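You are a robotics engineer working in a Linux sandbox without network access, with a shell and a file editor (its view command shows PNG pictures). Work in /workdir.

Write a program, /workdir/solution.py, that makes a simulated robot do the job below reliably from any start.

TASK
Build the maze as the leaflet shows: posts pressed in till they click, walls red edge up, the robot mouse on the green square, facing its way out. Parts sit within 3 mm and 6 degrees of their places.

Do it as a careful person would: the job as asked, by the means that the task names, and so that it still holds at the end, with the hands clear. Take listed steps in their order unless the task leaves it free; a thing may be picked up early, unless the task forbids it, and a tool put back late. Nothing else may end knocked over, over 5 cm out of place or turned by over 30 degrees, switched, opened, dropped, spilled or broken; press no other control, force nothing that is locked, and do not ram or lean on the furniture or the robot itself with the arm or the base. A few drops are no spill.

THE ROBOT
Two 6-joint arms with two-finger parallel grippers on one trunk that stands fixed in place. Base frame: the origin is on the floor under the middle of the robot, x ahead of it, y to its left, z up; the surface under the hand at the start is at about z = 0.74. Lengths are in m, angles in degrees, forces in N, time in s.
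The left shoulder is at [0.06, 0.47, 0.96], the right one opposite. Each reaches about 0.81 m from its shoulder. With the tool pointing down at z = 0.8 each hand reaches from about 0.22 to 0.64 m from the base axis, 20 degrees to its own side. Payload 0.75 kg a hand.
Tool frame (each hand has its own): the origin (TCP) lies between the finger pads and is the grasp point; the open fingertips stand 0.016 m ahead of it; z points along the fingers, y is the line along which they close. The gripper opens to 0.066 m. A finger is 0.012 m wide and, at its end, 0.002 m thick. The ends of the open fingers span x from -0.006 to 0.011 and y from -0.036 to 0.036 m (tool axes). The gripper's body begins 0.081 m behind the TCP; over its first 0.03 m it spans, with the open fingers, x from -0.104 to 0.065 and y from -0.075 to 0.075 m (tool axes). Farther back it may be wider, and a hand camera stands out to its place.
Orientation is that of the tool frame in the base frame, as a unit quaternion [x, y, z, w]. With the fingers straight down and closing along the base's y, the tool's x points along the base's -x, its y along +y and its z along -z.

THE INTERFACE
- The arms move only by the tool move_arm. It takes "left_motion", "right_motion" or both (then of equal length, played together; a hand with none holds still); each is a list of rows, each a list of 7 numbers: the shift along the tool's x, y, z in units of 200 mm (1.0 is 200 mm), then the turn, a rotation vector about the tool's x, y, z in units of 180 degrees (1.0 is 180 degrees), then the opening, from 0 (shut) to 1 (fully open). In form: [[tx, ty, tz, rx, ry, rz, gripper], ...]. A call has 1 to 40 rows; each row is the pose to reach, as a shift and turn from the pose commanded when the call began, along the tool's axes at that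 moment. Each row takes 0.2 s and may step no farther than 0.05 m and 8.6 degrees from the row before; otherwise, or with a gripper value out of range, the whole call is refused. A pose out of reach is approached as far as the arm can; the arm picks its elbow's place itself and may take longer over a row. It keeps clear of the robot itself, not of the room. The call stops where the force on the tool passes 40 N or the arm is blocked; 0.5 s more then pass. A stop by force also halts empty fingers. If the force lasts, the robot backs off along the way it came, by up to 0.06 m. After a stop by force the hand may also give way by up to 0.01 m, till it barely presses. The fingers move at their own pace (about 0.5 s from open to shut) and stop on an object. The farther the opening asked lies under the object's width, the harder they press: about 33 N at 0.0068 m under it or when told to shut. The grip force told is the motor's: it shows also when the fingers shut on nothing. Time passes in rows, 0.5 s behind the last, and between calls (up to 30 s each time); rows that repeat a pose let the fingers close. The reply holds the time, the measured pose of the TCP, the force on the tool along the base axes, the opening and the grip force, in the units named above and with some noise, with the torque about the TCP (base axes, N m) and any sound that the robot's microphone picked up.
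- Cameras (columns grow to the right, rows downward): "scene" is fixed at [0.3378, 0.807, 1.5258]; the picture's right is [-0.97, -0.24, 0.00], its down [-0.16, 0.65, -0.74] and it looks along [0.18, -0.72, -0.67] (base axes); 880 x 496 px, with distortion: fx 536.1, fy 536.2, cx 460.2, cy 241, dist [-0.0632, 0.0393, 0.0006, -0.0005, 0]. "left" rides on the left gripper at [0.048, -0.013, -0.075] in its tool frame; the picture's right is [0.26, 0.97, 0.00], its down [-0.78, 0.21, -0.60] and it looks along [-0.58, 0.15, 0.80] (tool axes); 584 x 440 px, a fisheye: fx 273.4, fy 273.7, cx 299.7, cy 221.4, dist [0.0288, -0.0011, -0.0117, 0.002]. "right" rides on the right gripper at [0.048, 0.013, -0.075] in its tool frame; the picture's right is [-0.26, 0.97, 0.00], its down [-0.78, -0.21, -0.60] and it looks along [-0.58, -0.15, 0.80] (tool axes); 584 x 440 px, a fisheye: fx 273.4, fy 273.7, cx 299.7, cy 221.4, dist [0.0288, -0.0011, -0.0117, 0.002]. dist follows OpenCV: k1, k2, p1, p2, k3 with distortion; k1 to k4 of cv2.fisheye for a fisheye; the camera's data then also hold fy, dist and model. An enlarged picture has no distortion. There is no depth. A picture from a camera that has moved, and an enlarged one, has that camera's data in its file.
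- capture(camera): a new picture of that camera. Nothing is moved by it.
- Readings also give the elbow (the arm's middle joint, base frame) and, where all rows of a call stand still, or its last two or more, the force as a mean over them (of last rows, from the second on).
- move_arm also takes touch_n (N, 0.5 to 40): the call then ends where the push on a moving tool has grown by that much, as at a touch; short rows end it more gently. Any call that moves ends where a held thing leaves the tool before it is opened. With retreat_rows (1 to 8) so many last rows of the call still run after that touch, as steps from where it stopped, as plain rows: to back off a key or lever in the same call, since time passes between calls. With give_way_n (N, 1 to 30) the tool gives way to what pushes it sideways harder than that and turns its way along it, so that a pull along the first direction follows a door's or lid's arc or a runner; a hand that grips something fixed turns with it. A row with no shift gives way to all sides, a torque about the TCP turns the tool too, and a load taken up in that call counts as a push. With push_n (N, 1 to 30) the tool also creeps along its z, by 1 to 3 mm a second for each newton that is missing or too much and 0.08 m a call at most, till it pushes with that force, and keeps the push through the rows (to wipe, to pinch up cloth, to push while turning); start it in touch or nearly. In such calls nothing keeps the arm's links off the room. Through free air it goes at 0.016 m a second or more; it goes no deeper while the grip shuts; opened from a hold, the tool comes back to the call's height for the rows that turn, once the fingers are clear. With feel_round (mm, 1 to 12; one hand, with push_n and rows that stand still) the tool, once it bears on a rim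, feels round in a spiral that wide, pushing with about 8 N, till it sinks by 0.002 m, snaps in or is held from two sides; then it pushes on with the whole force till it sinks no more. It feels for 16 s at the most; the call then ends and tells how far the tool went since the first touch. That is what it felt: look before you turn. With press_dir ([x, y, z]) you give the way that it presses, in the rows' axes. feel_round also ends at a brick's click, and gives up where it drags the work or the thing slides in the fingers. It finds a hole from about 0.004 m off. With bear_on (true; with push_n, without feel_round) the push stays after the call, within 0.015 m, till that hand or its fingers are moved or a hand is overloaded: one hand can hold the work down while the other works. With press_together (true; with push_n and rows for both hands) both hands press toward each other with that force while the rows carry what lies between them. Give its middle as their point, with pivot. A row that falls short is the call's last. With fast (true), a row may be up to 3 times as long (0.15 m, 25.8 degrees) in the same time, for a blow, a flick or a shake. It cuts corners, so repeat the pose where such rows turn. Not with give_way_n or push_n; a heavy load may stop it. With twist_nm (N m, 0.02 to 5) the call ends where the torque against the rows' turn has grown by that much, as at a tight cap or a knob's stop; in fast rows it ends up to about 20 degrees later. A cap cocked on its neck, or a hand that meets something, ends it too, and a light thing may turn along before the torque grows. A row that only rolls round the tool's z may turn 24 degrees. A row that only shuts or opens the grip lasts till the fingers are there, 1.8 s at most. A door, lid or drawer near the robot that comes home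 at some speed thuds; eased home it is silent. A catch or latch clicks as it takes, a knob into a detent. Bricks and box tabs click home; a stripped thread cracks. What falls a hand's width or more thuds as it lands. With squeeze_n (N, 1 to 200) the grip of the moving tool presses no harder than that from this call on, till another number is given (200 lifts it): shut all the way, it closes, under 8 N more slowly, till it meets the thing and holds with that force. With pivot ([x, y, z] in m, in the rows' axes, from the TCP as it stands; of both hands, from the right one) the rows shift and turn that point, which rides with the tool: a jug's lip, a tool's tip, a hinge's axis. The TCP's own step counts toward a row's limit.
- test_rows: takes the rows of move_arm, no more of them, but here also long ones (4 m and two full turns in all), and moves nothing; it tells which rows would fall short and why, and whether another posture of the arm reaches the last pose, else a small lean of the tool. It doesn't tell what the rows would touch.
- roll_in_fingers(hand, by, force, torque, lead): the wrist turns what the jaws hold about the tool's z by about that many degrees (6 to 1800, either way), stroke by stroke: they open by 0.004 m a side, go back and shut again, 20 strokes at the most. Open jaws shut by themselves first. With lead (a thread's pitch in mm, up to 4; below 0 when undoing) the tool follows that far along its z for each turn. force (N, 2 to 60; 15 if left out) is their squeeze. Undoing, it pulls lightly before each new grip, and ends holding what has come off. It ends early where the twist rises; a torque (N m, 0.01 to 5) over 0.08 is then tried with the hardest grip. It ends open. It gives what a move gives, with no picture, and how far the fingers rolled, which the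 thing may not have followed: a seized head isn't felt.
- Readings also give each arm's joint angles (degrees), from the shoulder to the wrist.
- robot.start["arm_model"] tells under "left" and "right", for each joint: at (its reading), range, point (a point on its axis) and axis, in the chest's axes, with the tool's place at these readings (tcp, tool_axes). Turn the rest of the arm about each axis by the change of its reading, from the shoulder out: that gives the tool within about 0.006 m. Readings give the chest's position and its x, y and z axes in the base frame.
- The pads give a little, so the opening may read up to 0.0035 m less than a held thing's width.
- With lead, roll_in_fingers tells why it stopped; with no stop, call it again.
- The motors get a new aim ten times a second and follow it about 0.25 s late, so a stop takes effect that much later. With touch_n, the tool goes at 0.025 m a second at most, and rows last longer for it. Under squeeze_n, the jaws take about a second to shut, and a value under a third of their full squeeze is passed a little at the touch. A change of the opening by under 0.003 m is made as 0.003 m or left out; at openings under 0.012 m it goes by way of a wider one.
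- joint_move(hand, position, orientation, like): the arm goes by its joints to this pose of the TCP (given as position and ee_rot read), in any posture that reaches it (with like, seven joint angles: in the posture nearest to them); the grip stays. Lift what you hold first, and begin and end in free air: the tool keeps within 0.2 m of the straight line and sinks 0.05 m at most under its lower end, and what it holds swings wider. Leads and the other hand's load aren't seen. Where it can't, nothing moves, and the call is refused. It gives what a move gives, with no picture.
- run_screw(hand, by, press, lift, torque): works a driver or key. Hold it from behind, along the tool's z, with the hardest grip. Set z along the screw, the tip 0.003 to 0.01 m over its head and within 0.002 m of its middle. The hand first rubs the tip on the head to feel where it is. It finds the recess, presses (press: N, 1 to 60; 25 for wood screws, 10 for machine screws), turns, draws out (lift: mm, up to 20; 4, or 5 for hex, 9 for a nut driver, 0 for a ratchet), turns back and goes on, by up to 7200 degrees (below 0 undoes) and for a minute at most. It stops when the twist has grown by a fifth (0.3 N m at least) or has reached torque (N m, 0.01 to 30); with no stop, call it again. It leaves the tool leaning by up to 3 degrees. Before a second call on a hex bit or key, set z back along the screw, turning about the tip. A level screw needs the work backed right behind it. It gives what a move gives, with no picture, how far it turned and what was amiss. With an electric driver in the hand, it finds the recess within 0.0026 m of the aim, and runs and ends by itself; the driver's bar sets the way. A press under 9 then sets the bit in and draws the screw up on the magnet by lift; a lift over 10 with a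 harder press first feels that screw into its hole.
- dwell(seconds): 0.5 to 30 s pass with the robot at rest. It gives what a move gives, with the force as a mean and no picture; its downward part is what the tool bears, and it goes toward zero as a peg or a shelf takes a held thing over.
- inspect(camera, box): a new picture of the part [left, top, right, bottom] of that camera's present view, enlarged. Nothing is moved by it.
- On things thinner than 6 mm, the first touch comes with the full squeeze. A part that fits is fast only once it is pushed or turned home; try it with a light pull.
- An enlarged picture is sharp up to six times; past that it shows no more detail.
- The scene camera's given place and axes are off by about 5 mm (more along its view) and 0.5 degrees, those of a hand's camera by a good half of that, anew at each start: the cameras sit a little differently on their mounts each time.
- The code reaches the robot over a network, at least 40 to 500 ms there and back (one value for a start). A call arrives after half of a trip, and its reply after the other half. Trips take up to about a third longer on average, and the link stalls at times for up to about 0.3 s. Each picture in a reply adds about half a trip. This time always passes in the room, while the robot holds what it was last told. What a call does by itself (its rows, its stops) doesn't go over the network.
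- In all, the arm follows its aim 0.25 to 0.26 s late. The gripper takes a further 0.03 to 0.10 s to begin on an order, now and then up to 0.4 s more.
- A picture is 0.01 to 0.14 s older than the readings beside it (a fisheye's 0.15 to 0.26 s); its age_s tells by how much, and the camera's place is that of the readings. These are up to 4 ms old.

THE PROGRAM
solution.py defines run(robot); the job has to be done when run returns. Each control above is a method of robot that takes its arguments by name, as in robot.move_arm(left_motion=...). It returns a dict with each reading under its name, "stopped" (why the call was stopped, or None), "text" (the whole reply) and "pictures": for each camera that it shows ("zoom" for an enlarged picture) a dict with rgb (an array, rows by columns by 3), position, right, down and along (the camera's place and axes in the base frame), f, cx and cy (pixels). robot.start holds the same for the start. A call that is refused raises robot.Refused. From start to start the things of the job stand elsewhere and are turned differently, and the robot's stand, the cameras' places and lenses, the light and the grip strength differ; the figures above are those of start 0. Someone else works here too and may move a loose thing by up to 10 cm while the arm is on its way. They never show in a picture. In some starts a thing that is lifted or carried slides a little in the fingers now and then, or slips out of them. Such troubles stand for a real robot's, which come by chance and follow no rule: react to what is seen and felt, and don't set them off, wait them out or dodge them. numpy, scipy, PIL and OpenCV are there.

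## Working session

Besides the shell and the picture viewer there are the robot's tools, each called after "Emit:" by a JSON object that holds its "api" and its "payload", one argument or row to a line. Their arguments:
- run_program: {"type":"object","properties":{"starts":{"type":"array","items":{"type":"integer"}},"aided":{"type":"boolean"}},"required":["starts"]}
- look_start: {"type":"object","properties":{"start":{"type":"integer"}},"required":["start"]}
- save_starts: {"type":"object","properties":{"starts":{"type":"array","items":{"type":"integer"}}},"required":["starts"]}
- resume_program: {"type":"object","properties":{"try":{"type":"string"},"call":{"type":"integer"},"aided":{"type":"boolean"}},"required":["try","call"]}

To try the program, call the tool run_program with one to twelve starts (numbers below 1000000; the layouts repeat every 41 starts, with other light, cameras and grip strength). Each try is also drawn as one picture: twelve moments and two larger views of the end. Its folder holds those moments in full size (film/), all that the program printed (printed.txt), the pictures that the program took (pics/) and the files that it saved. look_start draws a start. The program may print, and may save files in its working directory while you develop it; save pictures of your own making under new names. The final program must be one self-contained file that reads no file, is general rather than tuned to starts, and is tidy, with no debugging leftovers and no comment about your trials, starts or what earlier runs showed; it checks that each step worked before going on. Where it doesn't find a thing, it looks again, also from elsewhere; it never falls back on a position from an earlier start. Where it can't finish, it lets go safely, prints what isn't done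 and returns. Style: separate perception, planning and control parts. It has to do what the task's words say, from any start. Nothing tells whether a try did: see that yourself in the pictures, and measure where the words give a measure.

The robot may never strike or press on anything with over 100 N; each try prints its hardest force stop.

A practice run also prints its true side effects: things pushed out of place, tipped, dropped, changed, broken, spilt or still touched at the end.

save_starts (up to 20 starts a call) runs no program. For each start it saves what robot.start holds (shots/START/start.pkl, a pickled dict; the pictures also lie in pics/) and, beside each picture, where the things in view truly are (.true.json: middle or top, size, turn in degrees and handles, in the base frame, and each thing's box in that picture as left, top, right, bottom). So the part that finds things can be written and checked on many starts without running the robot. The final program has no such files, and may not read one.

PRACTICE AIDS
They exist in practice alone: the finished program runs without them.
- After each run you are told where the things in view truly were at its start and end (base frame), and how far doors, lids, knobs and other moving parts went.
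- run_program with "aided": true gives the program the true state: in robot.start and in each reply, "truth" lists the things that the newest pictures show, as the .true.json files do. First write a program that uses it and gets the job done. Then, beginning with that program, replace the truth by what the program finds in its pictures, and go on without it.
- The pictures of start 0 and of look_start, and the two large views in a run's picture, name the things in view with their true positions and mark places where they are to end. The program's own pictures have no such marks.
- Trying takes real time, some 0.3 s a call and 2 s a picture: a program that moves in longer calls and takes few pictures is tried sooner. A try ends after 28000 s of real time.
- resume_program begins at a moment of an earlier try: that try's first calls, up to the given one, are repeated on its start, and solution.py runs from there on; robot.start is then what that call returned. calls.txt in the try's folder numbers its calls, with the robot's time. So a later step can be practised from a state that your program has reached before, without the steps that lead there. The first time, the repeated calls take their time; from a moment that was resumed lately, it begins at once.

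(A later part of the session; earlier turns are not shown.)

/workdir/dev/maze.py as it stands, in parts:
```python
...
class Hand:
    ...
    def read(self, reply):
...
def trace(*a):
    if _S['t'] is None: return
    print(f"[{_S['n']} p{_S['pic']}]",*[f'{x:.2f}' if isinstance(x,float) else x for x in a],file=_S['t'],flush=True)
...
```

Emit:
{"api": "run_program", "payload": {
  "starts": [34,52,55,45],
  "aided": true
}}

```text
start 34: the program ran to its end; ended at 1540 s after 954 calls; force stops 0; side effects: none; picture: runs/081_start34/film.png
truly, at the start (base frame, m): maze wall middle [0.402, -0.298, 0.76], turned -88.0 degrees; maze wall middle [0.48, -0.303, 0.76], turned -83.0 degrees; maze wall middle [0.549, -0.341, 0.76], turned -91.0 degrees; maze wall middle [0.579, -0.283, 0.76], turned -91.0 degrees; maze wall middle [0.621, -0.311, 0.76], turned -78.0 degrees; maze wall middle [0.702, -0.333, 0.76], turned -93.0 degrees; goal beacon middle [0.645, 0.265, 0.77], turned 90.0 degrees; robot mouse middle [0.681, 0.343, 0.756], turned -77.0 degrees; maze post middle [0.455, 0.325, 0.768], turned -90.0 degrees; maze post middle [0.505, 0.325, 0.768], turned -90.0 degrees; maze post middle [0.555, 0.325, 0.768], turned -90.0 degrees; maze post middle [0.455, 0.275, 0.768], turned -90.0 degrees; maze post middle [0.505, 0.275, 0.768], turned -90.0 degrees; maze post middle [0.555, 0.275, 0.768], turned -90.0 degrees
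truly, at the end (base frame, m): maze wall middle [0.65, 0.0, 0.772], turned 180.0 degrees; maze wall middle [0.47, 0.09, 0.772], turned 0.0 degrees; maze wall middle [0.515, 0.045, 0.772], turned -90.0 degrees; maze wall middle [0.605, 0.135, 0.772], turned -90.0 degrees; maze wall middle [0.605, -0.045, 0.772], turned -90.0 degrees; maze wall middle [0.56, -0.09, 0.772], turned 180.0 degrees; goal beacon middle [0.65, -0.045, 0.77], turned -11.0 degrees; robot mouse middle [0.47, 0.135, 0.768], turned -91.0 degrees; maze post middle [0.515, 0.09, 0.768], turned 0.0 degrees; maze post middle [0.515, 0.0, 0.768], turned -90.0 degrees; maze post middle [0.515, -0.09, 0.768], turned -89.0 degrees; maze post middle [0.605, 0.0, 0.768], turned -180.0 degrees; maze post middle [0.605, 0.09, 0.768], turned 0.0 degrees; maze post middle [0.605, -0.09, 0.768], turned 179.0 degrees
wall from (1, 0) to (1, 1): the wall does not go in
The maze is built.

start 52: the program ran to its end; ended at 1497 s after 982 calls; force stops 0; side effects: none; picture: runs/081_start52/film.png
truly, at the start (base frame, m): maze wall middle [0.353, -0.238, 0.76], turned -60.0 degrees; maze wall middle [0.452, -0.314, 0.76], turned -94.0 degrees; maze wall middle [0.521, -0.262, 0.76], turned -121.0 degrees; maze wall middle [0.581, -0.28, 0.76], turned -73.0 degrees; maze wall middle [0.647, -0.333, 0.76], turned -84.0 degrees; maze wall middle [0.684, -0.272, 0.76], turned -95.0 degrees; goal beacon middle [0.645, 0.265, 0.77], turned 90.0 degrees; robot mouse middle [0.606, 0.406, 0.756], turned -98.0 degrees; maze post middle [0.455, 0.325, 0.768], turned -90.0 degrees; maze post middle [0.505, 0.325, 0.768], turned -90.0 degrees; maze post middle [0.555, 0.325, 0.768], turned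 -90.0 degrees; maze post middle [0.455, 0.275, 0.768], turned -90.0 degrees; maze post middle [0.505, 0.275, 0.768], turned -90.0 degrees; maze post middle [0.555, 0.275, 0.768], turned -90.0 degrees
truly, at the end (base frame, m): maze wall middle [0.65, -0.001, 0.772], turned 180.0 degrees; maze wall middle [0.515, 0.045, 0.772], turned -90.0 degrees; maze wall middle [0.605, 0.135, 0.772], turned -90.0 degrees; maze wall middle [0.47, 0.09, 0.772], turned 0.0 degrees; maze wall middle [0.605, -0.045, 0.772], turned -90.0 degrees; maze wall middle [0.56, -0.09, 0.772], turned 180.0 degrees; goal beacon middle [0.65, -0.045, 0.77], turned -1.0 degrees; robot mouse middle [0.471, 0.135, 0.768], turned -92.0 degrees; maze post middle [0.515, 0.09, 0.768], turned -1.0 degrees; maze post middle [0.515, 0.0, 0.768], turned -90.0 degrees; maze post middle [0.515, -0.09, 0.768], turned -178.0 degrees; maze post middle [0.605, 0.0, 0.768], turned 180.0 degrees; maze post middle [0.605, 0.09, 0.768], turned 2.0 degrees; maze post middle [0.605, -0.09, 0.768], turned -177.0 degrees
wall from (1, 0) to (1, 1): the wall does not go in
The maze is built.

start 55: the program ran to its end; ended at 1375 s after 995 calls; force stops 0; side effects: none; picture: runs/081_start55/film.png
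truly, at the start (base frame, m): maze wall middle [0.389, -0.177, 0.76], turned -71.0 degrees; maze wall middle [0.401, -0.297, 0.76], turned -66.0 degrees; maze wall middle [0.538, -0.324, 0.76], turned -67.0 degrees; maze wall middle [0.583, -0.285, 0.76], turned -91.0 degrees; maze wall middle [0.635, -0.295, 0.76], turned -96.0 degrees; maze wall middle [0.726, -0.324, 0.76], turned -106.0 degrees; goal beacon middle [0.645, 0.265, 0.77], turned 90.0 degrees; robot mouse middle [0.769, 0.262, 0.756], turned -69.0 degrees; maze post middle [0.455, 0.325, 0.768], turned -90.0 degrees; maze post middle [0.505, 0.325, 0.768], turned -90.0 degrees; maze post middle [0.555, 0.325, 0.768], turned -90.0 degrees; maze post middle [0.455, 0.275, 0.768], turned -90.0 degrees; maze post middle [0.505, 0.275, 0.768], turned -90.0 degrees; maze post middle [0.555, 0.275, 0.768], turned -90.0 degrees
truly, at the end (base frame, m): maze wall middle [0.605, 0.135, 0.772], turned -90.0 degrees; maze wall middle [0.65, 0.0, 0.772], turned 0.0 degrees; maze wall middle [0.515, 0.045, 0.772], turned 89.0 degrees; maze wall middle [0.47, 0.09, 0.772], turned 0.0 degrees; maze wall middle [0.606, -0.045, 0.772], turned -90.0 degrees; maze wall middle [0.56, -0.09, 0.772], turned 180.0 degrees; goal beacon middle [0.65, -0.044, 0.77], turned -15.0 degrees; robot mouse middle [0.471, 0.135, 0.768], turned -91.0 degrees; maze post middle [0.515, 0.09, 0.768], turned 0.0 degrees; maze post middle [0.515, 0.0, 0.768], turned -89.0 degrees; maze post middle [0.515, -0.09, 0.768], turned -90.0 degrees; maze post middle [0.605, 0.0, 0.768], turned -180.0 degrees; maze post middle [0.605, 0.09, 0.768], turned -2.0 degrees; maze post middle [0.605, -0.09, 0.768], turned -1.0 degrees
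The maze is built.

start 45: the program ran to its end; ended at 1923 s after 1575 calls; force stops 0; side effects: none; picture: runs/081_start45/film.png
truly, at the start (base frame, m): maze wall middle [0.334, -0.236, 0.76], turned -69.0 degrees; maze wall middle [0.473, -0.325, 0.76], turned -71.0 degrees; maze wall middle [0.422, -0.268, 0.76], turned -102.0 degrees; maze wall middle [0.565, -0.279, 0.76], turned -120.0 degrees; maze wall middle [0.634, -0.335, 0.76], turned -75.0 degrees; maze wall middle [0.713, -0.316, 0.76], turned -94.0 degrees; goal beacon middle [0.645, 0.265, 0.77], turned 90.0 degrees; robot mouse middle [0.541, 0.415, 0.756], turned -87.0 degrees; maze post middle [0.455, 0.325, 0.768], turned -90.0 degrees; maze post middle [0.505, 0.325, 0.768], turned -90.0 degrees; maze post middle [0.555, 0.325, 0.768], turned -90.0 degrees; maze post middle [0.455, 0.275, 0.768], turned -90.0 degrees; maze post middle [0.505, 0.275, 0.768], turned -90.0 degrees; maze post middle [0.555, 0.275, 0.768], turned -90.0 degrees
truly, at the end (base frame, m): maze wall middle [0.65, 0.001, 0.772], turned -180.0 degrees; maze wall middle [0.515, 0.045, 0.772], turned -90.0 degrees; maze wall middle [0.47, 0.09, 0.772], turned 0.0 degrees; maze wall middle [0.605, 0.135, 0.772], turned -90.0 degrees; maze wall middle [0.605, -0.045, 0.772], turned 90.0 degrees; maze wall middle [0.56, -0.09, 0.772], turned 180.0 degrees; goal beacon middle [0.65, -0.045, 0.77], turned 4.0 degrees; robot mouse middle [0.471, 0.135, 0.768], turned -90.0 degrees; maze post middle [0.515, 0.09, 0.768], turned 0.0 degrees; maze post middle [0.515, 0.0, 0.768], turned -90.0 degrees; maze post middle [0.515, -0.09, 0.768], turned 180.0 degrees; maze post middle [0.605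, 0.0, 0.768], turned 180.0 degrees; maze post middle [0.605, 0.09, 0.768], turned 1.0 degrees; maze post middle [0.605, -0.09, 0.768], turned 177.0 degrees
wall from (1, 0) to (1, 1): the right hand has no free way
wall from (2, 2) to (2, 3): the wall has slid in the fingers
wall from (3, 1) to (3, 2): the wall does not go in
wall from (3, 1) to (3, 2): the wall has slid in the fingers
wall from (3, 1) to (3, 2): the wall has slid in the fingers
wall from (3, 1) to (3, 2): the right arm was held up: stopped in row 27 (right hand): the held thing left the tool; the commanded pose is now the measured one
wall from (3, 1) to (3, 2): the wall does not go in
wall from (3, 1) to (3, 2): the wall does not go in
The maze is built.
```

```bash
cd /workdir && cat > dev/s1.py <<'EOF'
import sys,glob,re
for d in sorted(sum((glob.glob(p) for p in sys.argv[1:]),[])):
    L=open(d+'/trace.txt').read().split('\n');print(d)
    for i,l in enumerate(L):
        if '== PUT wall goal' in l: print(' ',l[l.index('goal'):][:90])
        if 'TROUBLE' in l: print('     ',l[:100])
        if 'SLOTTED' in l:
            o=[]
            for m in L[i+1:i+9]:
                if ' examine ' in m: o.append('own '+' '.join(m.split()[3:5]))
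                if ' both ' in m: o.append('both '+' '.join(m.split()[3:5])+' '+m[m.find('from'):][:23]+' '+(m[m.find('TRUE'):] if 'TRUE' in m else ''))
                if 'FEET' in m: o.append(m[m.find('FEET'):])
                if 'release' in m: o.append('RELEASE')
                if 'draw' in m or 'release' in m: break
            print('    ',l.split(']')[0]+']',' | '.join(o))
EOF
python3 dev/s1.py 'runs/081_start34' 'runs/081_start45' | cut -c1-215
```

```text
runs/081_start34
  goal [ 45. 135.   0.] l lean 35 hd -89 roll 1 J2 62 J4 36 J5 62 cost 1.47
     [412 p84] own 65 92 | both 88 100 from [-0.77 -0.42  0.48 TRUE d [ 0.2 -0.5 -0.1] dyaw -0.3 tilt 0/0.6 | FEET [ 40.63  -0.8    0.32 -41.37  -1.23  -0.1 ] | RELEASE
  goal [-45.  45.  20.] r lean 40 hd 91 roll 0 J2 61 J4 43 J5 53 cost 1.87
     [449 p91] own 65 84 | both 117 133 from [-0.47  0.46  0.75 TRUE d [-0.   0.   0.1] dyaw -0.4 tilt 1/0.2 | FEET [-39.94  -0.35  19.75  42.05   0.27  20.03] | RELEASE
  goal [-90.  90.   0.] l lean 15 hd 6 roll 2 J2 46 J4 -15 J5 54 cost 0.02
     [507 p102] own 66 89
     [544 p105] own 65 93
     [570 p107] own 64 93
      [599 p110] TROUBLE the wall does not go in
  goal [-90.  90.   0.] l lean 15 hd 1 roll 0 J2 45 J4 -15 J5 52 cost 1.02
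     [617 p111] own 65 93
     [640 p113] own 66 92
     [673 p116] own 61 92
  goal [90.    1.04 31.09] r lean 55 hd 7 roll 10 J2 65 J4 -55 J5 39 cost 7.95
     [724 p123] own 59 72 | both 135 148 from [-0.23  0.85  0.48 TRUE d [0.4 0.8 0.2] dyaw -0.2 tilt 10/9.2 | FEET [-40.43   0.2   32.05  41.56   0.55  31.97] | RELEASE
  goal [ 45.73 -45.    31.04] r lean 35 hd 81 roll -7 J2 64 J4 35 J5 61 cost 4.78
     [757 p130] own 73 83 | both 142 154 from [-0.55  0.55  0.63 TRUE d [ 0.9 -0.1 -0.5] dyaw -0.2 tilt 7/7.0 | FEET [-40.    -0.72  30.83  42.    -0.4   30.55] | RELEASE
  goal [  0. -90.   0.] r lean 25 hd 4 roll 2 J2 52 J4 -16 J5 49 cost 0.07
     [790 p136] own 63 93
     [814 p138] own 67 91
     [842 p140] own 67 90
runs/081_start45
  goal [ 45. 135.  10.] l lean 35 hd -89 roll 1 J2 60 J4 34 J5 64 cost 1.48
     [441 p90] own 64 84 | both 105 112 from [-0.76 -0.44  0.48 TRUE d [-0.4  0.7 -0.2] dyaw 0.3 tilt 0/0.1 | FEET [ 40.33  -0.63   8.27 -41.67  -0.2    8.11] | RELEASE
  goal [-45.  45.  20.] r lean 45 hd 89 roll -1 J2 59 J4 50 J5 48 cost 1.71
     [479 p97] own 56 73 | both 119 129 from [-0.48  0.46  0.75 TRUE d [ 0.  -0.7  0. ] dyaw -0.4 tilt 0/0.5 | FEET [-40.39   0.3   20.06  41.61  -0.6   19.87] | RELEASE
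  goal [-90.  90.   0.] l lean 14 hd 5 roll 1 J2 46 J4 -16 J5 55 cost 0.02
     [539 p108] own 62 85
     [563 p110] own 59 84
     [585 p112] own 61 85
     [607 p114] own 64 86
      [617 p116] TROUBLE the right hand has no free way
  goal [-90.  90.   0.] l lean 14 hd 1 roll 0 J2 45 J4 -14 J5 56 cost 1.02
     [634 p117] own 73 97
     [663 p121] own 63 86
     [686 p123] own 66 86
     [713 p125] own 62 86
  goal [90.    1.25 31.13] r lean 55 hd 8 roll 12 J2 65 J4 -55 J5 40 cost 9.67
      [759 p132] TROUBLE the wall has slid in the fingers
  goal [90.    1.25 31.13] r lean 60 hd 8 roll 13 J2 65 J4 -67 J5 38 cost 10.24
     [774 p134] own 38 46 | both 113 122 from [-0.24  0.85  0.47 TRUE d [-0.5  0.4 -0.2] dyaw 0.1 tilt 13/12.3 | FEET [-40.53   0.92  31.79  41.47   0.76  31.58] | RELEASE
  goal [ 45.73 -45.    31.04] r lean 34 hd 78 roll -8 J2 64 J4 32 J5 60 cost 4.76
     [809 p141] own 68 72 | both 138 144 from [-0.56  0.55  0.62 TRUE d [-0.4  0.2 -0.2] dyaw -0.0 tilt 8/7.7 | FEET [-40.36  -1.14  30.59  41.64  -1.1   30.11] | RELEASE
  goal [  0. -90.   0.] r lean 24 hd 5 roll 2 J2 53 J4 -17 J5 50 cost 0.13
     [843 p147] own 56 81
     [868 p149] own 54 80
     [891 p151] own 58 81
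      [931 p155] TROUBLE the wall does not go in
  goal [  0. -90.   0.] r lean 22 hd -1 roll -0 J2 56 J4 -15 J5 56 cost 1.39
     [948 p156] own 54 79
     [972 p158] own 54 78
     [994 p160] own 54 80
     [1019 p162] own 55 80
      [1029 p164] TROUBLE the wall has slid in the fingers
  goal [  0. -90.   0.] r lean 20 hd -1 roll -0 J2 57 J4 -13 J5 60 cost 4.50
     [1045 p165] own 55 80
     [1071 p167] own 55 76
     [1101 p171] own 55 76
      [1115 p174] TROUBLE the wall has slid in the fingers
      [1119 p174] TROUBLE the right arm was held up: stopped in row 27 (right hand): the held thing left t
  goal [  0. -90.   0.] r lean 31 hd -0 roll -0 J2 52 J4 -27 J5 46 cost 0.08
     [1151 p179] own 62 82
     [1173 p181] own 52 80
     [1196 p183] own 58 82
     [1220 p186] own 53 80
      [1250 p189] TROUBLE the wall does not go in
  goal [  0. -90.   0.] r lean 29 hd -1 roll -0 J2 53 J4 -25 J5 48 cost 1.13
     [1267 p190] own 60 81
     [1292 p193] own 55 81
     [1325 p196] own 57 80
      [1354 p199] TROUBLE the wall does not go in
  goal [  0. -90.   0.] r lean 25 hd 2 roll 1 J2 57 J4 -17 J5 53 cost 0.51
     [1405 p207] own 65 88
     [1425 p209] own 64 87
     [1446 p211] own 62 88
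     [1468 p213] own 65 87
```

```bash
cd /workdir && ls && ls src dev | head -80 && wc -l src/* && diff -r dev/src_074 src
```

```text
dev
pics
runs
shots
solution.py
src
start0
dev:
__pycache__
a2.py
a3.py
a4.py
around.py
build.py
cal.pkl
common.py
d1.py
d2.py
d3.py
e1.py
e10.py
e11.py
e12.py
e13.py
e14.py
e15.py
e16.py
e17.py
e17a.py
e17b.py
e18.py
e18a.py
e18b.py
e2.py
e20.py
e21.py
e3.py
e30.py
e31.py
e32.py
e33.py
e34.py
e35.py
e4.py
e5.py
e6.py
e7.py
e8.py
e9.py
ends.py
eng.py
f1.py
f2.py
f3.py
final_072.py
g1.py
g2.py
g3.py
g4.py
g5.py
g6.py
g7.py
g8.py
h1.py
h2.py
h3.py
h4.py
hooks.py
k1.py
k2.py
k3.py
k4.py
kit.py
lay.py
leaf.py
lint.py
m1.py
m2.py
m3.py
m4.py
m5.py
m6.py
m7.py
maze.py
mont.py
o0.txt
o1.txt
   194 src/00_head.py
   237 src/10_kit.py
   235 src/20_vision.py
   349 src/25_finders.py
   142 src/30_arm.py
   393 src/40_plan.py
   306 src/50_control.py
   666 src/60_job.py
  2522 total
diff -r dev/src_074/10_kit.py src/10_kit.py
118a119
> WALL_FEET = np.array([(-41, 0, 0), (41, 0, 0)]) * MM
diff -r dev/src_074/25_finders.py src/25_finders.py
66,70c66,78
< def held_in_both(kind, own, side, guesses, solids):
<     """The fit of a part in a hand to that hand's own view and one from the side."""
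<     starts = [T for guess in guesses for T in scattered(guess, 0.5 * ASKEW, 6)]
<     fit = fit_part(kind, side, starts, ASKEW, solids, 7 * MM, [own])
<     return fit_part(kind, side, scattered(fit.pose, 0.2 * ASKEW, 4), ASKEW, solids, 3 * MM, [own])
---
> def held_in_both(kind, own, side, guesses, tool, solids):
>     """The fit of a part in a hand to that hand's own view and one from the side; it may have swung far."""
>     swung = [turned_about(guesses[-1], apply(tool, PINCH), angle * DEG * tool[:3, 1])
>              for angle in (6, -6, 12, -12, 20, -20)]
>     best = None
>     for poses in (guesses, swung):
>         starts = [T for guess in poses for T in scattered(guess, 0.5 * ASKEW, 6)]
>         fit = fit_part(kind, side, starts, ASKEW, solids, 7 * MM, [own])
>         fit = fit_part(kind, side, scattered(fit.pose, 0.2 * ASKEW, 4), ASKEW, solids, 3 * MM, [own])
>         best = better(best, fit)
>         if best.convinces(0.65):
>             break
>     return best
diff -r dev/src_074/60_job.py src/60_job.py
225a226
>         Returns how many cameras have made the part out.
247c248,249
<             both = held_in_both(part.kind, view, side, [part.pose, hand.tool @ guesses[0]], self.scene.solids(part))
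---
>             both = held_in_both(part.kind, view, side, [part.pose, hand.tool @ guesses[0]], hand.tool,
>                                 self.scene.solids(part))
253,254c255,256
<                 return True
<         return fit.convinces()
---
>                 return 2
>         return int(fit.convinces())
347a350,358
>     def slotted(self, hand, part, place):
>         """Whether a held wall is seen in both its slots: if it misses one, it swings and the hand sinks on."""
>         trace('SLOTTED')  # dbg
>         if self.examine(hand, part, twice=True) < 2:
>             return False
>         feet = apply(inv(place.pose) @ part.pose, WALL_FEET)
>         trace(' FEET', (feet / MM).ravel())  # dbg
>         return feet[:, 2].max() < HEIGHT - 2.5 * MM and np.abs(feet[:, 1]).max() < 3.5 * MM
> 
355a367,368
>             if not np.isfinite(strain(hand, hand.model.inverse((stop @ inv(part.held))[None]))[0]):
>                 raise Trouble(f"the {part.kind.name} does not reach its place as it now hangs")
360c373,374
<                         and hand.sink(point, end[2], 8 * MM) < 4 * MM):
---
>                         and hand.sink(point, end[2], 8 * MM) < 4 * MM
>                         and (part.kind is not WALL or attempt > 3 or self.slotted(hand, part, place))):
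```

```bash
cd /workdir && cp dev/final_072.py solution.py && sed -n 1,340p src/60_job.py
```

```text
# ----------------------------------------------------------------------------
# The job
# ----------------------------------------------------------------------------

# Stances of the left hand, as position, heading and lean: high over the table
# in the base frame, and then all around the board.
TABLE_HEIGHT = 0.74
OVERVIEWS = [((.44, .15, 1.0), -45, 25), ((.46, .08, 1.02), -20, 10), ((.38, .2, 1.0), -10, 35),
             ((.48, .25, 1.0), -80, 30)]
CALIBRATION_STANCES = [((-.12, .12, .16), -40, 10), ((-.1, .1, .13), -5, 20), ((-.08, .1, .13), -80, 25),
                       ((-.08, .05, .12), -85, 50), ((-.04, .04, .12), -40, 50), ((-.04, .1, .12), 0, 45),
                       ((-.12, .1, .11), -20, -10), ((-.06, .14, .12), -110, 10), ((-.1, .05, .11), -45, 25)]
LOOKOUTS = [(0, 0.3), (0.15, 0.32), (0.15, -0.29), (0, -0.29), (-0.16, -0.27), (-0.16, 0.3), (-0.22, 0), (0, 0),
            (0.05, 0.45), (0.05, -0.45), (0.08, 0.11), (0.08, -0.11), (-0.08, 0.11), (-0.08, -0.11),
            (-0.3, 0.11), (-0.3, -0.11), (-0.3, 0.32), (-0.3, -0.32), (-0.17, 0.46), (-0.17, -0.46)]
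CLEARING = np.array([-0.21, 0, TABLE])


class Step:
    """One part's place in the leaflet, and the part that fills it."""

    def __init__(self, kind, where, place):
        self.kind, self.place, self.name = kind, place, f"{kind.name} {where}"
        self.part, self.route, self.done = None, None, False
        self.tries, self.drags, self.misses = 0, 0, 0

    def reopen(self):
        self.done, self.part.clicked, self.tries = False, False, 0

    def met(self, T, slack=0.0):
        """Whether a part at T sits in this place; a post may still want pressing, a hole sets its turn."""
        gap = gap6(T, self.kind.like(self.place.pose, T))
        level = abs(gap[2]) < (3.5 * MM if self.kind is POST else 2 * MM) + slack
        turn = tilt_of(T) / 1.5 if self.kind.pegged else np.linalg.norm(gap[3:])
        return level and np.linalg.norm(gap[:2]) < 1.8 * MM + slack and turn < 3.5 * DEG + slack * DEG / MM


def leaflet():
    return ([Step(POST, f"at {point}", hole(grid(*point), POST)) for point in POST_HOLES]
            + [Step(WALL, f"from {a} to {b}", slots(wall_place(a, b))) for a, b in WALL_LINES]
            + [Step(BEACON, "on the gold square", hole(grid(*GOLD_CELL), BEACON)),
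               Step(MOUSE, "on the green square", Place(pose(grid(*GREEN_CELL) - 0.5 * MM * EX), tolerance=1 * MM))])


class Builder:
    """Carries out the leaflet's steps and checks each of them."""

    def __init__(self, robot):
        self.robot, self.scene, self.steps = robot, Scene(), leaflet()
        self.hands = left, right = [Hand(robot, name) for name in ("left", "right")]
        left.other, right.other = right, left
        self.meetings = meeting_poses([(-0.16, 0, 0.1)])

    # Getting ready

    def prepare(self):
        for hand in self.hands:
            hand.jump(hand.chain.forward(hand.home)[0])
        for hand in self.hands:
            self.find_bearings(hand)
            self.calibrate(hand)
            self.park(hand)
        self.scene.fixtures.append(box((-400, 215), (-700, 700), (0, 855)).at(self.hands[0].model.base))

    def find_bearings(self, hand):
        """Look for the board from high above the table."""
        for stance in OVERVIEWS:
            hand.travel([hand.solve(hand.stance(*stance))[0]], rest=3)
            view = hand.picture()
            fit = find_board(view, TABLE_HEIGHT)
            trace('first', fit and (fit.agree, fit.seen))  # dbg
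            if fit:
                base = upright((0, 0, 0), yaw_of(fit.pose @ inv(view.told)))
                base[:3, 3] = fit.pose[:3, 3] - (base @ view.told)[:3, 3]
                hand.model.restart(base)
                hand.model.add(hand.q, fit)
                return
        raise Trouble(f"the {hand.name} hand's camera does not find the maze base")

    def calibrate(self, hand):
        """Learn the arm's errors by looking at the board from many sides."""
        for stance in 2 * CALIBRATION_STANCES:
            self.go(hand, hand.solve(hand.stance(*stance))[0], rest=3)
            whole, fit = hand.picture(), None
            for whole.pose in scattered(whole.pose, np.repeat([3 * MM, 1 * DEG], 3), 5):
                fit = better(fit, register([whole], RIM_SOLIDS, 0.02, 0.1, (16, 10, 6, 3)))
            middle = hand.picture(apply(hand.tool, PINCH))
            whole.pose = middle.pose = fit.pose
            fit = register([whole, middle], RIM_SOLIDS, 0.02, 0.1, (4, 3))
            trace('cal', fit.agree, fit.seen, gap6(fit.pose, hand.model.camera(hand.q))[:3] / MM)  # dbg
            if fit.convinces(0.6, 150):
                hand.model.add(hand.q, fit)
            if len(hand.model.sightings) > len(CALIBRATION_STANCES):
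                m = hand.model; trace('calib', m.offsets / DEG, m.values[6:9] / MM, m.values[9:12] / DEG, log6(inv(m.base))[:3] / MM, log6(inv(m.base))[3:] / DEG)  # dbg
                return
        raise Trouble(f"the {hand.name} hand's camera does not see the maze base well enough")

    # Moving about

    def load(self, hand):
        return next((part for part in self.scene.parts if part.hand is hand), None)

    def obstacles(self, hand):
        other = hand.other
        near = other.shape.solids(other.tool, other.opening) if other.model.sightings else []
        return self.scene.solids(self.load(hand)) + near

    def way(self, hand, q):
        part = self.load(hand)
        return way_there(hand, q, self.obstacles(hand), apply(part.held, part.kind.points) if part else None)

    def go(self, hand, q, rest=0):
        hand.travel(self.way(hand, q), rest=rest)

    def reach(self, hand, tool, rest=0):
        """Go to a pose, ending with an onward move."""
        q = hand.model.inverse(tool[None])[0]
        if not np.isfinite(q).all():
            raise Trouble(f"the {hand.name} hand does not reach so far")
        q = np.clip(q, hand.low, hand.high)
        hand.travel(self.way(hand, q - ONWARD) + [q], 0.025 if self.load(hand) else 0.04, rest)

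    def hover(self, hand, tool, height, rest=3):
        """Go to where the way down to a pose begins."""
        inward = -(3 * MM + SLANT * height) * hand.bearings(tool[:3, 3])[0]
        self.reach(hand, pose(inward) @ raised(tool, height), rest)

    def park(self, hand):
        if np.abs(hand.q - hand.home).max() > 10 * DEG:
            self.go(hand, hand.home)
            hand.jump(hand.chain.forward(hand.aim)[0])

    # Looking

    def look_at(self, point, distance, eyes=()):
        """A free hand's view of the point, from another side than from the eyes."""
        for hand in sorted(self.hands, key=lambda hand: -hand.side * point[1]):
            if not self.load(hand):
                if not self.load(hand.other):
                    self.park(hand.other)
                q = way_to_see(hand, point, distance, self.obstacles(hand), eyes)
                if q is not None:
                    hand.opening = FULL_OPENING
                    self.go(hand, q, rest=3)
                    view = hand.picture(point)
                    self.orient(hand, view)
                    return view
        return None

    def survey(self):
        """Look over the table until every part is accounted for, first where a lost one was last."""
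        last = [tuple(part.pose[:2, 3]) for part in self.scene.missing() if part.pose is not None]
        spots = sorted(2 * last + LOOKOUTS, key=lambda spot: min((math.dist(spot, p) for p in last), default=0))
        eyes = {spot: [] for spot in spots}
        for number, spot in enumerate(3 * spots):
            if not self.scene.missing():
                return
            for hand in filter(self.load, self.hands):
                self.park(hand)
            point = np.r_[spot, 0.0]
            view = self.look_at(point, 0.26, eyes[spot])
            trace('survey', np.array(spot) / MM, view is not None)  # dbg
            if view:
                eyes[spot].append(view.eye)
                placed_parts = [step.part for step in self.steps if step.done]
                self.scene.recheck(view, [part for part in self.scene.parts if last and part not in placed_parts])
                self.scene.discover(view, point)
                for part in self.scene.missing():
                    if part.pose is not None or number >= 2 * len(spots):
                        for T in suspects(part.kind, view, point, self.scene.solids()):
                            if self.scrutinise(part, T, [view]):
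                                break
        if self.scene.missing():
            raise Hopeless(f"a {self.scene.missing()[0].kind.name} is nowhere to be seen")

    def scrutinise(self, part, T, views):
        """Look from several sides for a part near T, and note where it is.  Returns whether it is there."""
        kind, solids = part.kind, self.scene.solids(part)
        part.lose()
        while len(views) < 4:
            view = self.look_at(apply(T, kind.middle), 0.24, [view.eye for view in views])
            if not view:
                break
            views = views + [view]
            if len(views) < 2:
                continue
            fit, sureness = pin_down(kind, views, T, solids)
            T = fit.pose
            keep('pin', ([vdump(v) for v in views], kind.name, T, [s.corners for s in solids]))  # dbg
            trace('scrutinise', kind.name, len(views), fit.agree, fit.seen, 'sure', sureness, T[:3, 3] / MM, credible(kind, fit, views, solids, 0.66), true_gap(self.robot, kind, T))  # dbg
            if credible(kind, fit, views, solids, 0.66) and (sureness > 0.3 or len(views) == 4):
                self.scene.enter(part, T)
                part.certain = True
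                return True
            if not fit.convinces(0.5):
                break
        return False

    def orient(self, hand, view):
        """Correct where the hand is by the board's edges in its picture."""
        fit = register([view], self.scene.solids(), 1.5 * MM, 0.4 * DEG, (8, 5, 3))
        self.note = ('board', fit.agree, fit.seen, gap6(fit.pose, view.pose)[:3] / MM)  # dbg
        if fit.convinces(0.5, 40):
            hand.model.add(hand.q, fit)
            view.pose = hand.model.camera(hand.q)

    def locate(self, hand, part, spread):
        """See anew where a part is that the hand is about to take."""
        kind = part.kind
        view = hand.picture(apply(part.pose, kind.middle), 140 if kind is WALL else 90)
        if part.hand:
            view.blinds += part.hand.shape.solids(inv(view.pose) @ part.hand.tool, part.hand.width)
        fit = refit_part(kind, view, part.pose, spread, self.scene.solids(part))
        keep('locate', (vdump(view), kind.name, part.pose, fit.pose))  # dbg
        trace('locate', kind.name, fit.agree, fit.seen, fit.pose[:3, 3] / MM, 'moved', gap6(fit.pose, part.pose) / [MM, MM, MM, DEG, DEG, DEG], true_gap(self.robot, kind, fit.pose))  # dbg
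        if fit.convinces():
            part.pose = fit.pose
        return fit.convinces()

    def examine(self, hand, part, twice=False):
        """See how the part sits in the fingers, and where the hand is over the board.

        The hand's own camera judges depth badly, so the other one may look too.
        Returns how many cameras have made the part out.
        """
        if hand.width < 0.5 * part.width:
            raise Trouble(f"the {part.kind.name} has slipped out of the {hand.name} hand")
        guesses, width = [part.held], hand.width + 1 * MM
        if part.kind is POST and abs(width - part.width) > 1.3 * MM:
            guesses, part.width = rolled(part.held, width), width
            part.held = guesses[0]
        view = hand.picture((apply(hand.tool, PINCH) + apply(hand.tool @ part.held, np.zeros(3))) / 2)
        own = view.at(hand.model.mount)
        fit = held_part(part.kind, own, guesses)
        keep('held', (vdump(view), part.kind.name, hand.tool @ part.held, hand.tool @ fit.pose))  # dbg
        slip = gap6(fit.pose, part.held) / [MM, MM, MM, DEG, DEG, DEG]  # dbg
        if fit.convinces():
            part.held = flush_post(own, fit.pose) if part.kind is POST and part.width < 15 * MM else fit.pose
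        self.orient(hand, view)
        part.pose = hand.tool @ part.held
        trace('examine', fit.agree, fit.seen, 'slip', slip, *self.note, 'at', part.pose[:3, 3] / MM, true_gap(self.robot, part.kind, part.pose))  # dbg
        middle = apply(part.pose, part.kind.middle)
        side = self.look_at(middle, 0.2, [view.eye, middle + EZ]) if twice else None
        if side:
            side.blinds += hand.shape.solids(inv(side.pose) @ hand.tool, hand.width)
            both = held_in_both(part.kind, view, side, [part.pose, hand.tool @ guesses[0]], hand.tool,
                                self.scene.solids(part))
            keep('both', (vdump(view), vdump(side), part.kind.name, part.pose, hand.tool @ guesses[0], both.pose, [s.corners for s in self.scene.solids(part)]))  # dbg
            trace('both', both.agree, both.seen, 'moved', gap6(both.pose, part.pose) / [MM, MM, MM, DEG, DEG, DEG], *self.note, 'from', unit(side.eye - middle), true_gap(self.robot, part.kind, both.pose))  # dbg
            self.park(hand.other)
            if both.convinces(0.55):
                part.pose, part.held = both.pose, inv(hand.tool) @ both.pose
                return 2
        return int(fit.convinces())

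    def check(self, hand, part):
        """See where a part that was let go has come to rest."""
        kind = part.kind
        view = hand.picture(apply(part.pose, kind.middle), 140)
        self.orient(hand, view)
        solids = self.scene.solids(part)
        fit = fit_part(kind, view, scattered(part.pose, 0.3 * RESTING, 8), RESTING, solids, 4 * MM)
        if not fit.convinces(0.8):
            fit = better(fit, refit_part(kind, view, part.pose, ASKEW, solids))
        keep('check', (vdump(view), kind.name, part.pose, fit.pose))  # dbg
        trace('check', kind.name, fit.agree, fit.seen, fit.pose[:3, 3] / MM, 'moved', gap6(fit.pose, part.pose) / [MM, MM, MM, DEG, DEG, DEG], true_gap(self.robot, kind, fit.pose))  # dbg
        near = apart(fit.pose, part.pose)[0] < 4 * MM
        if near and fit.convinces(0.5) and colour_evidence(kind, view, fit.pose, solids) > -0.12:
            part.pose, part.certain = fit.pose, False
        elif not self.scrutinise(part, part.pose, []):
            raise Trouble(f"the {kind.name} is not where it was put")

    # Handling

    def take(self, hand, part, tool, opening, grasp, width):
        """Pick up a part that stands or lies somewhere."""
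        self.park(hand.other)
        hand.opening = opening
        expected, planned, loose = part.pose, inv(part.pose) @ tool, not self.seated(part)
        levels = apply(part.pose, part.kind.points)[:, 2]
        height = levels.max() + 20 * MM + abs(tool[2, 1]) * opening / 2 - apply(tool, PINCH)[2]
        self.hover(hand, tool, height)
        if not self.locate(hand, part, RESTING):
            part.lose()
            raise Trouble(f"the {part.kind.name} is no longer there")
        if (apart(part.pose, expected) > [9 * MM, 9 * DEG]).any():
            raise Trouble(f"the {part.kind.name} has been moved")
        tool = part.pose @ planned
        if apart(tool, hand.tool)[1] > 2.5 * DEG:
            self.hover(hand, tool, height, rest=1)
        hand.descend(PINCH, apply(tool, PINCH), 1 * MM)
        self.clasp(hand, part, grasp, width)
        rise = hand.draw(PINCH, [5 * MM, 13 * MM] if part.kind.pegged else [10 * MM])
        if rise < 2 * MM and hand.draw(PINCH, [14 * MM]) < 2 * MM:
            self.abandon(hand, part)
            raise Trouble(f"the {part.kind.name} does not come up")
        hand.glide(raised(hand.tool, 35 * MM), rest=2)
        firm = self.examine(hand, part) and part.kind.depth(apply(inv(part.held), PINCH)) > 1.5 * MM
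        if not firm and loose and len(part.misgrasps) < 3:
            self.set_back(hand, part, levels.min())
            raise Trouble(f"the {part.kind.name} hangs badly in the {hand.name} hand")

    def clasp(self, hand, part, grasp, width):
        """Shut the fingers, and feel by their opening that they hold the part and nothing else."""
        opening, widest = hand.opening, {POST: 21 * MM, WALL: width + 0.7 * MM}.get(part.kind, width + 4 * MM)
        tool = hand.tool  # dbg
        hand.grip(0.0)
        trace('clasp', hand.width / MM, width / MM, hand.force, gap6(hand.tool, tool)[:3] / MM)  # dbg
        if not 0.5 * width < hand.width < widest:
            part.misgrasps.append(apply(hand.tool, PINCH))
            hand.grip(opening)
            raise Trouble(f"the {hand.name} hand has no good hold of the {part.kind.name}")
        part.hand, part.held, part.width, part.jostled = hand, inv(grasp), width, False

    def abandon(self, hand, part):
        """Let go of a part that is stuck or badly held."""
        part.misgrasps.append(apply(hand.tool, PINCH))
        hand.travel([hand.q])
        hand.grip(min(hand.width + 2 * GAP, FULL_OPENING))
        part.lose()

    def set_back(self, hand, part, floor):
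        """Set a badly held part down again, where it is easier to get at if there is room."""
        load = apply(part.held, part.kind.points)
        drop = apply(hand.tool, load)[:, 2].min() - floor - 2 * MM
        tool = way_back(hand, raised(hand.tool, -drop), load, self.obstacles(hand))
        hand.glide(raised(tool, drop), 0.01)
        hand.descend(PINCH, apply(tool, PINCH), 2 * MM)
        part.pose = hand.tool @ part.held
        self.abandon(hand, part)

    def line_up(self, hand, part, T, planned):
        """Hover with the part over T until it is seen to hang right."""
        unseen = 0
        for _ in range(5):
            self.hover(hand, T @ inv(part.held), 15 * MM)
            seen = self.examine(hand, part, twice=not part.kind.pegged or part.jostled or unseen > 0)
            if (apart(part.held, planned) > [4 * MM, 5 * DEG]).any():
```

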